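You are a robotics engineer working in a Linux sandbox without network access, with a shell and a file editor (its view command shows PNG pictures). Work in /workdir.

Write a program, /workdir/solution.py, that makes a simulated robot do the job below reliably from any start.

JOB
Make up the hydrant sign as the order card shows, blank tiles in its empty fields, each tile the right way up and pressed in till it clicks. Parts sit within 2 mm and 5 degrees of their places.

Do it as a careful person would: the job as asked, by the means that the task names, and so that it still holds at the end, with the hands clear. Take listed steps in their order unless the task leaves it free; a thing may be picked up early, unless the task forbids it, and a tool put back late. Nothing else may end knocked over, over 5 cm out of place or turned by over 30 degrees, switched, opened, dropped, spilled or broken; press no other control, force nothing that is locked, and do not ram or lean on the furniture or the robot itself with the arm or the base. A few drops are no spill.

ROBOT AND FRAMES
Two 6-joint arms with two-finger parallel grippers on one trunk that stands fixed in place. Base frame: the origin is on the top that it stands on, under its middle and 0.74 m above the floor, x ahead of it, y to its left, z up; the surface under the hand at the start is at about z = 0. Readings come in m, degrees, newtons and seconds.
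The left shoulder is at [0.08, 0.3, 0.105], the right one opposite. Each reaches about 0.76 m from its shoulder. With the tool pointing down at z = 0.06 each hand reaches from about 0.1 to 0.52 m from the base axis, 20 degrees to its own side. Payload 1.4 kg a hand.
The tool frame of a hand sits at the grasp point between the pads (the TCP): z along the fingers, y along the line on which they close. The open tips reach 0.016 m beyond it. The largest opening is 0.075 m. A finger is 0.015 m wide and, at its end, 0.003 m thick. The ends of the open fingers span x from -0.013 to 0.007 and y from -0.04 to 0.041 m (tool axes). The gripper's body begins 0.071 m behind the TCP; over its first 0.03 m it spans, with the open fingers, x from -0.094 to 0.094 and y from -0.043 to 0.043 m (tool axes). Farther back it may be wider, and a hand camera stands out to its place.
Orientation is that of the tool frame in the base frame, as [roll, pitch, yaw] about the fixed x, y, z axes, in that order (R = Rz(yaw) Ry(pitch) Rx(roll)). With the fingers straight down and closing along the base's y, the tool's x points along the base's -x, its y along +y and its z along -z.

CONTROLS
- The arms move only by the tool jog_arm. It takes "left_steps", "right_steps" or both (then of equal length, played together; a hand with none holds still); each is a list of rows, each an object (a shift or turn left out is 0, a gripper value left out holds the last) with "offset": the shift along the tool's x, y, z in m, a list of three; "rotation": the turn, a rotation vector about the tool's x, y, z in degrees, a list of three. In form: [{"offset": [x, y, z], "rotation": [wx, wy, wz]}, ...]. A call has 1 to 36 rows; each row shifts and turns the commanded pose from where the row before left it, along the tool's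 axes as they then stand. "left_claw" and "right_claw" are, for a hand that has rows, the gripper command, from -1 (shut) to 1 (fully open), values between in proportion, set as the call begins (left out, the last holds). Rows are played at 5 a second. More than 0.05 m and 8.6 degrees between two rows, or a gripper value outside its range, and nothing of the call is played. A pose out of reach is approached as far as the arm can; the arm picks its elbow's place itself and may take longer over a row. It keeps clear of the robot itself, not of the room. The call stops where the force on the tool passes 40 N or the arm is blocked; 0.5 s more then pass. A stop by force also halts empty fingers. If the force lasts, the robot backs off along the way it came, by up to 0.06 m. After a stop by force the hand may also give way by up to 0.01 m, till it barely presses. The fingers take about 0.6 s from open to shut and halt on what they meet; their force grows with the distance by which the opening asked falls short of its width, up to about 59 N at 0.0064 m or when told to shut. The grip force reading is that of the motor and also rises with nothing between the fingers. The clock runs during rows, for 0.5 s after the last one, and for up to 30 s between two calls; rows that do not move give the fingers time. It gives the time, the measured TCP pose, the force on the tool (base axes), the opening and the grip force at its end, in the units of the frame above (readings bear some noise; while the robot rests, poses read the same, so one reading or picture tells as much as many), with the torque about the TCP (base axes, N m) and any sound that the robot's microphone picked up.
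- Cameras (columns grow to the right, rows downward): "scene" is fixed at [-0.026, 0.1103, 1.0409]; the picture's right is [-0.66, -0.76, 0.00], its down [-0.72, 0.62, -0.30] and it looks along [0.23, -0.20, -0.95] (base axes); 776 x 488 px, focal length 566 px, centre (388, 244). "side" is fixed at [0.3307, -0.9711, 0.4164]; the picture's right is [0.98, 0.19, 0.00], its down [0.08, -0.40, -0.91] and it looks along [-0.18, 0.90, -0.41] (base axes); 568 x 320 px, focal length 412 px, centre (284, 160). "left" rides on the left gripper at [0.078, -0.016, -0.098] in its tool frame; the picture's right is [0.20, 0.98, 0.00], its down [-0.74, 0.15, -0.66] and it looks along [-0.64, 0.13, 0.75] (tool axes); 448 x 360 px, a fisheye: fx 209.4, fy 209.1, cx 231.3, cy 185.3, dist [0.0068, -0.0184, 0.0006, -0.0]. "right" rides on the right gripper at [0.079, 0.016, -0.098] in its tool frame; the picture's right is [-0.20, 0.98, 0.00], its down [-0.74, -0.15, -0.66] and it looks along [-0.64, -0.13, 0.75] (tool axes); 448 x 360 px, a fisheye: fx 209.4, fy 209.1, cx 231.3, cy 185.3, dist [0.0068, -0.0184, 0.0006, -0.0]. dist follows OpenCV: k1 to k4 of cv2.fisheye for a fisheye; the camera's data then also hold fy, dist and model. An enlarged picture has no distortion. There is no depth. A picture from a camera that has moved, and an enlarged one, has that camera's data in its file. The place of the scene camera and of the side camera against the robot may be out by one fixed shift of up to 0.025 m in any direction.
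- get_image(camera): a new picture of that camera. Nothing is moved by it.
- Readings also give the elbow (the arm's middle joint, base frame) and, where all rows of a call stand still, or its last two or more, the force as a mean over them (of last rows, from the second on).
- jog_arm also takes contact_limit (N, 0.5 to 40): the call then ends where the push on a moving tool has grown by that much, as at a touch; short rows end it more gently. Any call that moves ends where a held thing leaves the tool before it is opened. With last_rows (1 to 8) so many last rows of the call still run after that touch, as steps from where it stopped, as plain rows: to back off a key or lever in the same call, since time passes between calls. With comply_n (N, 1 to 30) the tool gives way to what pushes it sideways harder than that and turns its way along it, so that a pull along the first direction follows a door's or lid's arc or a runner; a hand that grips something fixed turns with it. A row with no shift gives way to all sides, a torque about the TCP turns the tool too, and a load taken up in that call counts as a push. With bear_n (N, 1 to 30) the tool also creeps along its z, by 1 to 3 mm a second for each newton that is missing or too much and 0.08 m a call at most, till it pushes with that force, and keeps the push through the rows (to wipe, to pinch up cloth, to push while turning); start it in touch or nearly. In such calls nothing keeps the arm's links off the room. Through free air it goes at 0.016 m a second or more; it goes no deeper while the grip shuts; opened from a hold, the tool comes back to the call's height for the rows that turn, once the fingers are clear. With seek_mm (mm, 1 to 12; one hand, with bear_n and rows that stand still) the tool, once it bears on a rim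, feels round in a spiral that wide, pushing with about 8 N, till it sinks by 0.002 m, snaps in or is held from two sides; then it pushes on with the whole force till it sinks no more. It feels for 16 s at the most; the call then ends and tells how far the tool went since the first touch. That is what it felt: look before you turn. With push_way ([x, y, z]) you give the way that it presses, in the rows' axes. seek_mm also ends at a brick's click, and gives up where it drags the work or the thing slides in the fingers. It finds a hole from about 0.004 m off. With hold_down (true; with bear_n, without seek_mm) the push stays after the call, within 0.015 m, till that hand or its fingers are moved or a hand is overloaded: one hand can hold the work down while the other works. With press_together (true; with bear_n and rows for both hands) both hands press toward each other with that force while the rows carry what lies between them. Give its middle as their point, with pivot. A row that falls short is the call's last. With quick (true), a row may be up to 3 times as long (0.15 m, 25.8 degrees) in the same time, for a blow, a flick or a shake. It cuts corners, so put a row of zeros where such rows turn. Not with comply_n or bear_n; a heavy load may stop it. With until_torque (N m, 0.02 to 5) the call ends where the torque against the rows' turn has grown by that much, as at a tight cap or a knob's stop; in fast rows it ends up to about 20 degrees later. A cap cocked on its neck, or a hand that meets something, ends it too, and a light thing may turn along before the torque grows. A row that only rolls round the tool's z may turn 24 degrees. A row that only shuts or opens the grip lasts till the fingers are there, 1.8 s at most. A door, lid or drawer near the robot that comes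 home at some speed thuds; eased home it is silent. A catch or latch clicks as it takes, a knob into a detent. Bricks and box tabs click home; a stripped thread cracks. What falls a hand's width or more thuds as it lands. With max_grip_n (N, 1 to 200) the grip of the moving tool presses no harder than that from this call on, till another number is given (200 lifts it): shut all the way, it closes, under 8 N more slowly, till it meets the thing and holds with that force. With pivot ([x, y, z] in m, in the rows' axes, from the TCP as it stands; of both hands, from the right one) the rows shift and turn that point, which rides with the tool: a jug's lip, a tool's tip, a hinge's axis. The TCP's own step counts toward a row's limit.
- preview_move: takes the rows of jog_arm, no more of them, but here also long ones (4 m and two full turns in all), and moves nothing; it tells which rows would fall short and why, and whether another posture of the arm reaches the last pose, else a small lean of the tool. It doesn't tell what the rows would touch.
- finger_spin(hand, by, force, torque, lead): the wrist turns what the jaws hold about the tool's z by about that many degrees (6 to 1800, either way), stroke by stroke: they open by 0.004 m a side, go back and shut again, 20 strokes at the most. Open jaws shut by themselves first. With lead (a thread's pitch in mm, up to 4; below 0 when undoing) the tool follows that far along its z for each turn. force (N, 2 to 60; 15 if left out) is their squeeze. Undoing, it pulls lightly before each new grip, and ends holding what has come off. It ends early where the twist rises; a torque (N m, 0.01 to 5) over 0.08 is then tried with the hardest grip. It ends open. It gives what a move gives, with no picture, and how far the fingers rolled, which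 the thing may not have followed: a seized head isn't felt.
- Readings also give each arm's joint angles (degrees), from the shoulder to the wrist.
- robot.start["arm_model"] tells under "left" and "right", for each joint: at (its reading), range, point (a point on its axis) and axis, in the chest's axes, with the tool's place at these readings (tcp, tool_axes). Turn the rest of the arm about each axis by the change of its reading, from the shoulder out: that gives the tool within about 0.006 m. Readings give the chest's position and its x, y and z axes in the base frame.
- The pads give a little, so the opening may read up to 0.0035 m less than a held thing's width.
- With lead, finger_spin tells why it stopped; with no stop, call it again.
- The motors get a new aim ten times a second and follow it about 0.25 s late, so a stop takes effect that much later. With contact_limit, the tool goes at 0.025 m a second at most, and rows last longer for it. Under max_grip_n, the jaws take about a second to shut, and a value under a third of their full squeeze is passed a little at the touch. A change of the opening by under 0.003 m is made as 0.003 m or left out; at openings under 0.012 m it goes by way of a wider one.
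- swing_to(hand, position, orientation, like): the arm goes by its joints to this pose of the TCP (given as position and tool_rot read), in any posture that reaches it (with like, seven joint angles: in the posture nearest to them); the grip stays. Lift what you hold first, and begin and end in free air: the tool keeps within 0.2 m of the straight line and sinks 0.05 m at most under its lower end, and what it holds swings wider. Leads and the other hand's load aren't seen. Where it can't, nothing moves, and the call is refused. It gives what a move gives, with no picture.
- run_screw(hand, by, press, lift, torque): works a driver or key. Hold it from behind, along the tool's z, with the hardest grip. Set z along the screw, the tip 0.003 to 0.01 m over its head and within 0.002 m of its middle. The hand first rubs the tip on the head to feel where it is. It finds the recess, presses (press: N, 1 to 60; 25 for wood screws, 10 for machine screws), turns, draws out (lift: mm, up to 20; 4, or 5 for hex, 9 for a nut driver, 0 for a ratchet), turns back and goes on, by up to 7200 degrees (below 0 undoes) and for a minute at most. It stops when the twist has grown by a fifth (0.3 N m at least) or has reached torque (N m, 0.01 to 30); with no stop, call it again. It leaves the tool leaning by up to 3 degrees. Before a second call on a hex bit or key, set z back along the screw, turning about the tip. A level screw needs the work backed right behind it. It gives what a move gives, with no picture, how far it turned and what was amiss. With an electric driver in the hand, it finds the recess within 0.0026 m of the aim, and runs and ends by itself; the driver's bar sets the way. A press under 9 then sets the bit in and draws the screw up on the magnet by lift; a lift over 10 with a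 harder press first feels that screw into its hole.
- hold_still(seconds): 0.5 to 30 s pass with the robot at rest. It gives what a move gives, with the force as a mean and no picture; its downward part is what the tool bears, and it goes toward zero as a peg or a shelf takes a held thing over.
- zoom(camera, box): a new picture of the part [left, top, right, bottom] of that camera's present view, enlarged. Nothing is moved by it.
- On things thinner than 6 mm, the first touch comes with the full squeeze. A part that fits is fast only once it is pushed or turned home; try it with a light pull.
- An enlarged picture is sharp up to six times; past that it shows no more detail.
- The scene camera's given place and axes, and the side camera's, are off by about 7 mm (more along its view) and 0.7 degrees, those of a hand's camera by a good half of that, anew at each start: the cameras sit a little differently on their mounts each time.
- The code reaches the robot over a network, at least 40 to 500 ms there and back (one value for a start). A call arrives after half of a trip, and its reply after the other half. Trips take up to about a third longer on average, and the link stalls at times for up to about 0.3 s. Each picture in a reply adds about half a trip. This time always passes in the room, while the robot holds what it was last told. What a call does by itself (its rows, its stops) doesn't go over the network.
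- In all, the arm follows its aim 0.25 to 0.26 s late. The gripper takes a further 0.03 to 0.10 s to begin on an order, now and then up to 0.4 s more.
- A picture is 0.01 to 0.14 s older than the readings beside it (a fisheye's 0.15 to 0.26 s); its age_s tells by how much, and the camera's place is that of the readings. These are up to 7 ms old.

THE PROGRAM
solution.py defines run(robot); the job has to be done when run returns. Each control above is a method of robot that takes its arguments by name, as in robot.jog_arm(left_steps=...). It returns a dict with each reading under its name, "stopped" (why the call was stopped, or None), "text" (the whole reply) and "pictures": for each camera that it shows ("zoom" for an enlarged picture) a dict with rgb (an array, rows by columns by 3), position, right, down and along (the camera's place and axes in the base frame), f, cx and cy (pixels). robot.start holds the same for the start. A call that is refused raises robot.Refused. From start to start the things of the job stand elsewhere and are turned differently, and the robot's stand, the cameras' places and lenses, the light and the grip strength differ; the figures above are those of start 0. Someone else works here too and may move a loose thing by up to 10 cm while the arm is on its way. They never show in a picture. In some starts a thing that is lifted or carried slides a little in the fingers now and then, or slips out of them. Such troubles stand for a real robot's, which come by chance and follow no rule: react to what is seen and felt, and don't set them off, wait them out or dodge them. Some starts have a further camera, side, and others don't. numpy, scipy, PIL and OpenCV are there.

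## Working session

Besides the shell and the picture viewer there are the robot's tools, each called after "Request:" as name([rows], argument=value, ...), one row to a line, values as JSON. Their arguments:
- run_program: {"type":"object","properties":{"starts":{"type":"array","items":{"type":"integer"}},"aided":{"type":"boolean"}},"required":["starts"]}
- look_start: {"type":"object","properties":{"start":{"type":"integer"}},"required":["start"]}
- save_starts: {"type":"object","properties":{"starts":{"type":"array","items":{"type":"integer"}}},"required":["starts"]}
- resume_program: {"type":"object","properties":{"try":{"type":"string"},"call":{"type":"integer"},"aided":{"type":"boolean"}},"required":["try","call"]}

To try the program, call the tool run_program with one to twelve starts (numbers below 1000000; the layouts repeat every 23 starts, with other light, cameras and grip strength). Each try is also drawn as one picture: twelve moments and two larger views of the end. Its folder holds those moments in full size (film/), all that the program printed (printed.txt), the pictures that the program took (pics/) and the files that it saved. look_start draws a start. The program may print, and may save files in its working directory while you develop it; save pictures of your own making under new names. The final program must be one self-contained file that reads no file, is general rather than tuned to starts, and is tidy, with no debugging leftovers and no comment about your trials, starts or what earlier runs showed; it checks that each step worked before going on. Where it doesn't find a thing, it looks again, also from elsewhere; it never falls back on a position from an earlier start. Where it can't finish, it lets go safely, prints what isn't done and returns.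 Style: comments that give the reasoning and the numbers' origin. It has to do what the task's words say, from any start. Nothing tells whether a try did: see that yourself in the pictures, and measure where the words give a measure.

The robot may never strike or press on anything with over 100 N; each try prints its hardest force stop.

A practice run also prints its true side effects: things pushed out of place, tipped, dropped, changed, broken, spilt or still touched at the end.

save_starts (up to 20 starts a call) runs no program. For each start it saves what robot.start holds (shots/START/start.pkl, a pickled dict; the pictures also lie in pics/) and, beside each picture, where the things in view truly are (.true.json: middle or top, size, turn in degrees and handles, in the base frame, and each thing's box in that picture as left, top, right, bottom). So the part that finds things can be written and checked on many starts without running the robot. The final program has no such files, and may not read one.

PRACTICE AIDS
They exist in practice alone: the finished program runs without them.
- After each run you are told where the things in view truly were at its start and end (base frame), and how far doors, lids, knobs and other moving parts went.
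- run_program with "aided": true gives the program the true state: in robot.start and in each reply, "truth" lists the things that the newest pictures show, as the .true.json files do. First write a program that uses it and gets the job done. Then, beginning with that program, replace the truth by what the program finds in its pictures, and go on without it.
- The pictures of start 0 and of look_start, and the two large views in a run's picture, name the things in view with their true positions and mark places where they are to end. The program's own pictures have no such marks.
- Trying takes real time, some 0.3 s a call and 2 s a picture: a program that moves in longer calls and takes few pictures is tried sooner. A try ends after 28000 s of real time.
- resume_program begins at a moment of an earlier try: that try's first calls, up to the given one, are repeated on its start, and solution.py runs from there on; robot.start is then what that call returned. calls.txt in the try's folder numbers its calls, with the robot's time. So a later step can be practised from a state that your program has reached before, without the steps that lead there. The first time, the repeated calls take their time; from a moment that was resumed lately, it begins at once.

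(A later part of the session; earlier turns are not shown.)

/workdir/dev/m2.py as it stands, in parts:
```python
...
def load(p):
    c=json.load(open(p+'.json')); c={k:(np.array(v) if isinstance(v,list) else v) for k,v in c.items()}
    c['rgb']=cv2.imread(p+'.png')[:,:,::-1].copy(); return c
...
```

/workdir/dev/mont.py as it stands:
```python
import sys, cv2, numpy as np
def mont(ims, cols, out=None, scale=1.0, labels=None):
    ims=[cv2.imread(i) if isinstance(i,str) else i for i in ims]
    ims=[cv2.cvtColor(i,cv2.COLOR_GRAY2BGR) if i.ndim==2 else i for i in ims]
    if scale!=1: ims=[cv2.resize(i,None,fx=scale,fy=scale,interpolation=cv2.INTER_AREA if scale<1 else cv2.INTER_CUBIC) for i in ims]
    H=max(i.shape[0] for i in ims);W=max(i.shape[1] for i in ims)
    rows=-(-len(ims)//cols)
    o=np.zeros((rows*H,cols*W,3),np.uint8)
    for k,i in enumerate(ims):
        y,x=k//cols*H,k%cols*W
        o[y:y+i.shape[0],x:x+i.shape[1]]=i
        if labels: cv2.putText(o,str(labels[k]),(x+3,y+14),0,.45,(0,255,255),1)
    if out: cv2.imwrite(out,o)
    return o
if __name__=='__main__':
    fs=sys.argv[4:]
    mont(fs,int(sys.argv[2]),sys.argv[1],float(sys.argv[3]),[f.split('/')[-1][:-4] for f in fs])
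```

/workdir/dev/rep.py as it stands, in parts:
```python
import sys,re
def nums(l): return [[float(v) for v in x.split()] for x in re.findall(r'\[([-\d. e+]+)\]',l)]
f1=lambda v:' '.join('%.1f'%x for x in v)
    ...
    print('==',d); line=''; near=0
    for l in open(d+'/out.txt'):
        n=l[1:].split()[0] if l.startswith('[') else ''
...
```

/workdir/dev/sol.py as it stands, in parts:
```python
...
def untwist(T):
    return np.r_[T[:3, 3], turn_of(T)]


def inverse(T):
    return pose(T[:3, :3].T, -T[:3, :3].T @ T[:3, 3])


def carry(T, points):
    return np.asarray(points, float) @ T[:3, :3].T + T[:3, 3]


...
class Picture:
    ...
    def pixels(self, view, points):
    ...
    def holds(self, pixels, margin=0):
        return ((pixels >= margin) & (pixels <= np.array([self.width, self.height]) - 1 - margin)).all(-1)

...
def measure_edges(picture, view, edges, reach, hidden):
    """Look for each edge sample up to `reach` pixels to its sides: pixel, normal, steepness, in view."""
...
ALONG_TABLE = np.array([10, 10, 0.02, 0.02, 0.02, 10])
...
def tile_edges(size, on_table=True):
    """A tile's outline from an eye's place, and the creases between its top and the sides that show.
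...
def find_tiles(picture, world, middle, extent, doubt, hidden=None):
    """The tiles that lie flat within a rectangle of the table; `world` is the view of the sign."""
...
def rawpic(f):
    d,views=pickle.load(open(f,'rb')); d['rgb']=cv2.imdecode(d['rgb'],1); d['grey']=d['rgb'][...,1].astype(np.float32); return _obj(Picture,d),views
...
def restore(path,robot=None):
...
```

View /workdir/view/a.png

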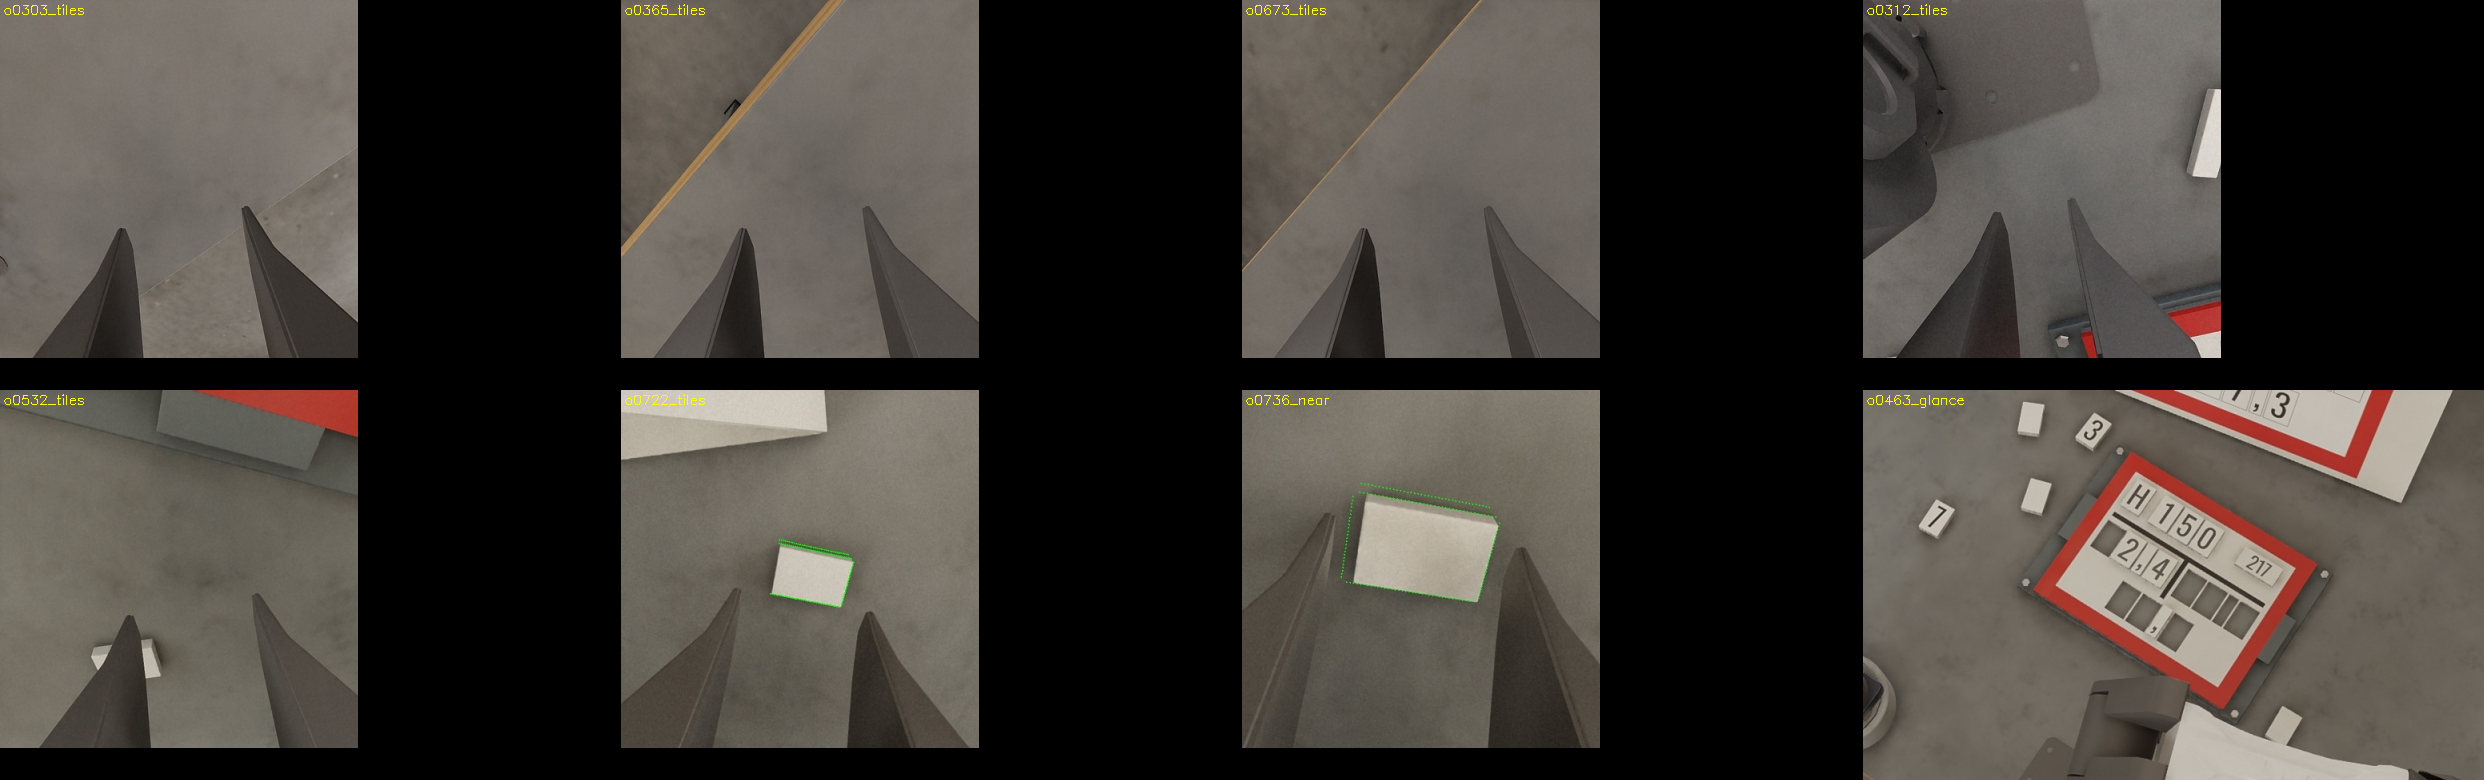

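```bash
cd /workdir && python3 - <<'E'
import json,glob,numpy as np
np.set_printoptions(suppress=True,precision=2)
for s in range(23):
    c=json.load(open(glob.glob(f'shots/{s}/pics/*scene.json')[0])); print(s,np.array(c['position']),round(c['f']),end=' | ' if s%3<2 else '\n')
E
ls runs/020_start19/pics | grep scene | head -3; python3 dev/mont.py view/a.png 2 1 runs/020_start19/pics/00[78]_scene.png runs/020_start1/pics/00[78]_scene.png
```

```text
0 [-0.03  0.11  1.04] 566 | 1 [ 0.05 -0.3   1.06] 454 | 2 [ 0.02 -0.44  1.04] 462
3 [ 0.02 -0.06  1.02] 562 | 4 [ 0.03 -0.01  1.05] 577 | 5 [0.08 0.08 1.07] 488
6 [0.05 0.03 1.02] 494 | 7 [-0.15 -0.07  1.03] 663 | 8 [-0.07  0.    1.  ] 579
9 [ 0.12 -0.01  1.05] 512 | 10 [-0.03 -0.04  1.06] 552 | 11 [-0.12  0.02  0.99] 601
12 [-0.    0.02  1.05] 528 | 13 [-0.03  0.06  0.99] 598 | 14 [-0.03 -0.15  1.03] 536
15 [-0.01  0.08  1.04] 559 | 16 [ 0.08 -0.01  1.01] 517 | 17 [-0.05 -0.06  1.02] 542
18 [ 0.01 -0.06  1.02] 557 | 19 [-0.09 -0.44  1.37] 664 | 20 [-0.05 -0.17  0.98] 491
21 [-0.01 -0.01  1.  ] 510 | 22 [ 0.27 -0.27  1.45] 670 | 000_scene.json
000_scene.png
008_scene.json
```

View /workdir/view/a.png

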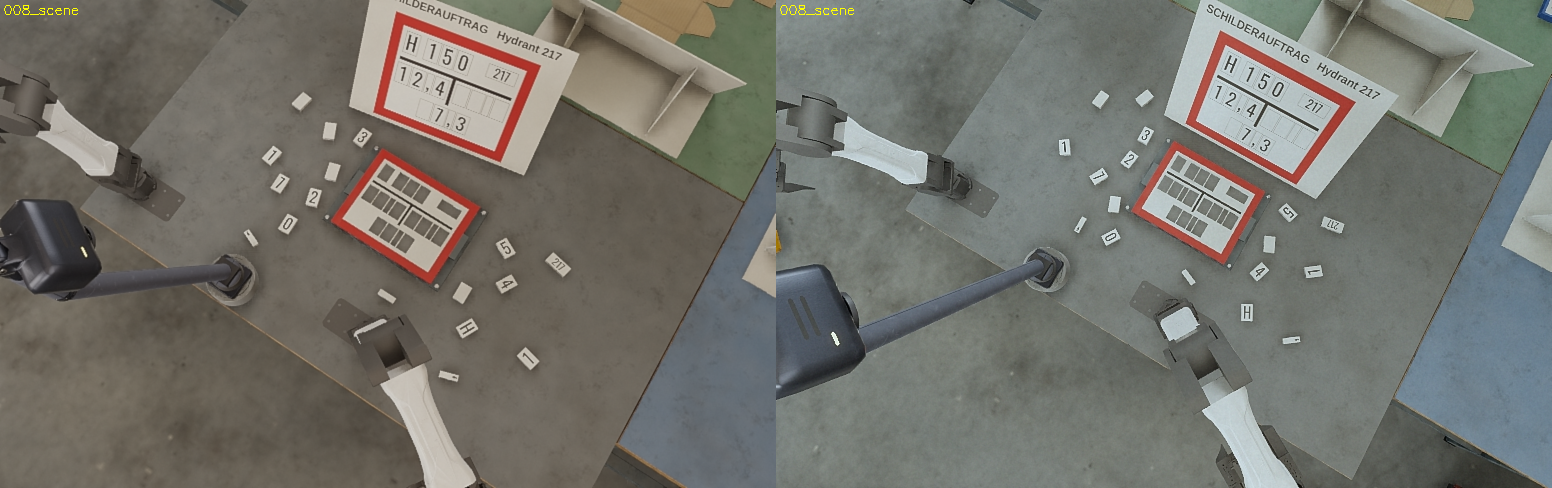

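```bash
cd /workdir && grep -E "^\[(72[2-6]|75[5-9]|76[0-3]) " runs/020_start1/out.txt | grep -E "seen|near|held" | cut -c1-170; cat > dev/t4.py <<'E'
from sol import *
import glob,re
offs=[]
for d in glob.glob('runs/020_start*'):
    L=[l for l in open(d+'/out.txt') if ' seen ' in l and 'TROUBLE' not in l][:25]
    o=np.array([[float(v) for v in re.findall(r'\[([-\d. e+]+)\]',l)[0].split()] for l in L]); print(d,'xy',np.sort(np.hypot(o[:,0],o[:,1]))[-4:],'z',o[:,2].min(),o[:,2].max())
job,_=restore(glob.glob('runs/020_start19/c*prep.pkl')[0])
print(untwist(job.scene.camera@job.scene_view),[untwist(a.sign) for a in job.arms],untwist(inverse(job.base)))
p0=carry(job.base,(150,-283,9))
from mont import mont
ims=[]
for f in sorted(glob.glob('runs/020_start19/r00[67]*_survey.pkl')):
    p,v=rawpic(f)
    if p.holds(p.pixels(job.scene_view,p0),20):
        print(f,p.width,p.height,p.pixels(job.scene_view,p0))
        ims.append(cv2.imread(f.replace('/r0','/o0').replace('pkl','jpg')))
        for t in find_tiles(p,job.scene_view,p0,(200,200),ALONG_TABLE): print(t.size,carry(inverse(job.base),t.place[:3,3]),t.agreement)
mont(ims,2,'view/a.png',1,['']*9)
E
python3 dev/t4.py
```

```text
[722 1244s] seen 0.71 [-3.07  4.24  4.01  0.   -0.   -0.99] 0.54 rise -16.95
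[724 1249s] near 0.0 0.58 place [-240.88  158.11   -2.5     0.02    0.01  160.2 ] off [ 3.42  1.25 -2.11  0.14 -0.11 -0.06]
[726 1252s] near 10.0 0.58 place [-241.13  157.86   -1.96    0.03    0.02  160.23] off [ 1.26 -0.4  12.44 -0.02 -0.05 -0.13]
[757 1301s] seen 0.89 [ 3.23  4.51 -5.37  0.04 -0.05 -0.49] 0.0 rise 0.0
[759 1305s] near 0.0 0.75 place [-250.54  161.28  -12.87    0.12    0.13  160.9 ] off [-0.44  0.64  0.49 -0.26  0.2   0.22]
[762 1314s]    * jog_arm {'stopped': 'stopped in row 20 (left hand): the held thing left the tool; the commanded pose is now the measured one', 'stopped in row 20 (left h
runs/020_start1 xy [5.55 6.08 6.21 7.97] z -5.54 6.51
runs/020_start0 xy [2.63 3.71 4.14 8.4 ] z -1.44 3.11
runs/020_start19 xy [5.68 6.38 7.54 7.56] z -2.56 5.5
runs/020_start13 xy [3.24 3.78 7.08 8.29] z -2.02 6.16
[ 311.83 -216.93   27.39    0.13    0.23  -90.09] [array([ 313.11, -216.59,   17.05,   -0.  ,   -0.  ,  -90.3 ]), array([ 330.3 , -224.62,   13.44,   -0.  ,   -0.  ,  -90.18])] [ 328.14 -213.11   15.24    0.      0.    -88.62]
runs/020_start19/r0072_survey.pkl 776 488 [382.26 386.37]
(12.0, 38.0) [ 101.36 -296.86    7.94] 0.76
(12.0, 38.0) [  85.5  -287.59    7.94] 0.76
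runs/020_start19/r0073_survey.pkl 776 488 [382.27  21.36]
(12.0, 38.0) [ 101.37 -296.84    7.94] 0.78
(12.0, 38.0) [  85.51 -287.56    7.94] 0.76
```

View /workdir/view/a.png

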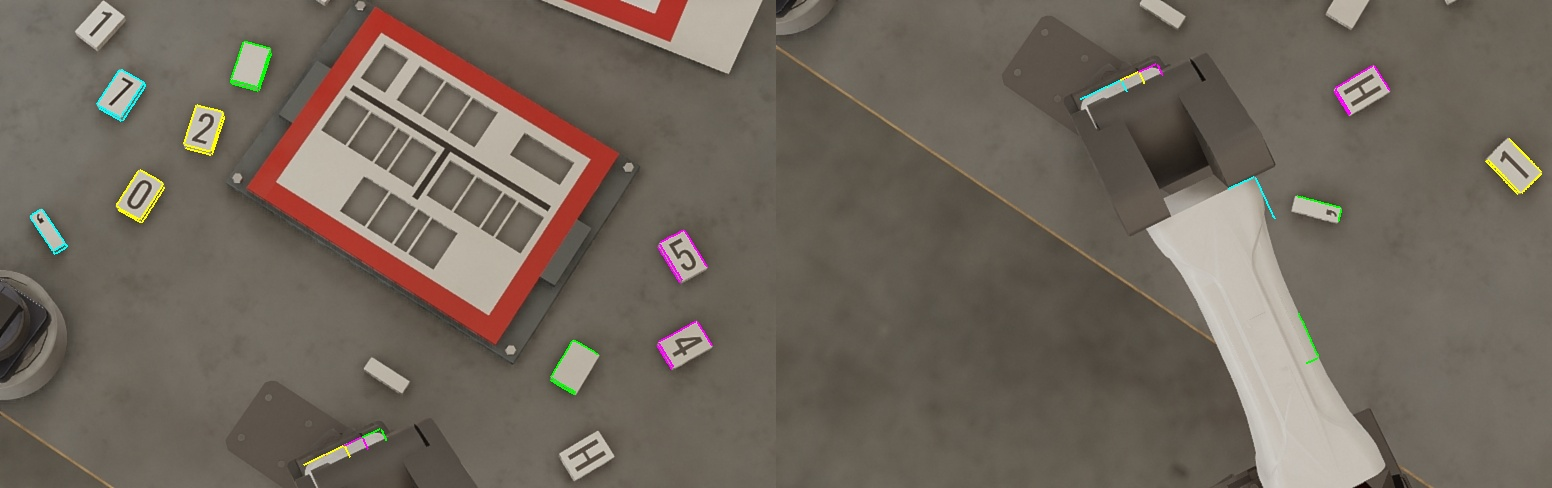

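```bash
cd /workdir && cat > dev/t4.py <<'E'
from sol import *
import sol,glob
job,_=restore(glob.glob('runs/020_start19/c*prep.pkl')[0])
p0=carry(job.base,(160,-283,9))
p,v=rawpic('runs/020_start19/r0072_survey.pkl')
ft=sol.fit_tile; ims=[]
def spy(picture,view,size,doubt,hidden):
    r=ft(picture,view,size,doubt,hidden); print(size,untwist(inverse(job.scene_view)@view),untwist(inverse(job.scene_view)@r[0]),r[1])
    im=cv2.resize(picture.rgb[...,::-1],None,fx=6,fy=6,interpolation=cv2.INTER_CUBIC)
    e=tile_edges(size)(inverse(r[0])[:3,3]); found,n,st,vis=measure_edges(picture,r[0],e,1.5,None)
    for u,f,s in zip(picture.pixels(r[0],e[:,:3]),found,st):
        cv2.circle(im,tuple((u*6+2.5).round().astype(int).tolist()),1,(0,255,0),-1)
        if s>4: cv2.circle(im,tuple((f*6+2.5).round().astype(int).tolist()),1,(0,0,255),-1)
    c=(picture.pixels(r[0],(0,0,0))*6).astype(int); ims.append(cv2.getRectSubPix(im,(380,380),tuple(c.astype(float))))
    return r
sol.fit_tile=spy
find_tiles(p,job.scene_view,p0+(0,40,0),(160,120),ALONG_TABLE)
find_tiles(p,job.scene_view,carry(job.base,(250,-27,9)),(160,160),ALONG_TABLE)
cv2.imwrite('view/a.png',np.hstack(ims[:4]))
E
python3 dev/t4.py
```

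```text
(12.0, 38.0) [  61.82 -169.78   -7.3    -0.     -0.     90.  ] [  62.66 -169.39   -7.3     0.     -0.     89.9 ] 0.5555555555555556
(12.0, 38.0) [ 87.82 -75.78  -7.3   -0.    -0.    90.  ] [ 87.82 -74.54  -7.3   -0.     0.    89.99] 0.30158730158730157
(12.0, 38.0) [ 63.82 -75.78  -7.3   -0.    -0.    90.  ] [ 65.23 -74.55  -7.3   -0.    -0.    90.06] 0.3412698412698413
(12.0, 38.0) [  5.82 -75.78  -7.3   -0.    -0.    96.  ] [  6.68 -75.19  -7.3    0.    -0.   100.42] 0.21428571428571427
(12.0, 38.0) [ 45.82 -75.78  -7.3   -0.    -0.    96.  ] [ 45.94 -74.99  -7.3    0.    -0.   100.74] 0.20634920634920634
(12.0, 38.0) [ 23.82 -75.78  -7.3   -0.     0.    84.  ] [ 22.47 -75.09  -7.3    0.     0.    79.48] 0.22666666666666666
(25.0, 38.0) [-187.94  -73.63   -7.3    -0.      0.     18.  ] [-188.42  -74.07   -7.3     0.      0.     17.8 ] 0.798941798941799
(12.0, 38.0) [-261.94  -87.63   -7.3     0.      0.      0.  ] [-260.89  -86.81   -7.3     0.      0.      3.3 ] 0.7232704402515723
(25.0, 38.0) [-185.94   -9.63   -7.3    -0.      0.     18.  ] [-185.75   -9.57   -7.3    -0.      0.     17.63] 0.35353535353535354
```

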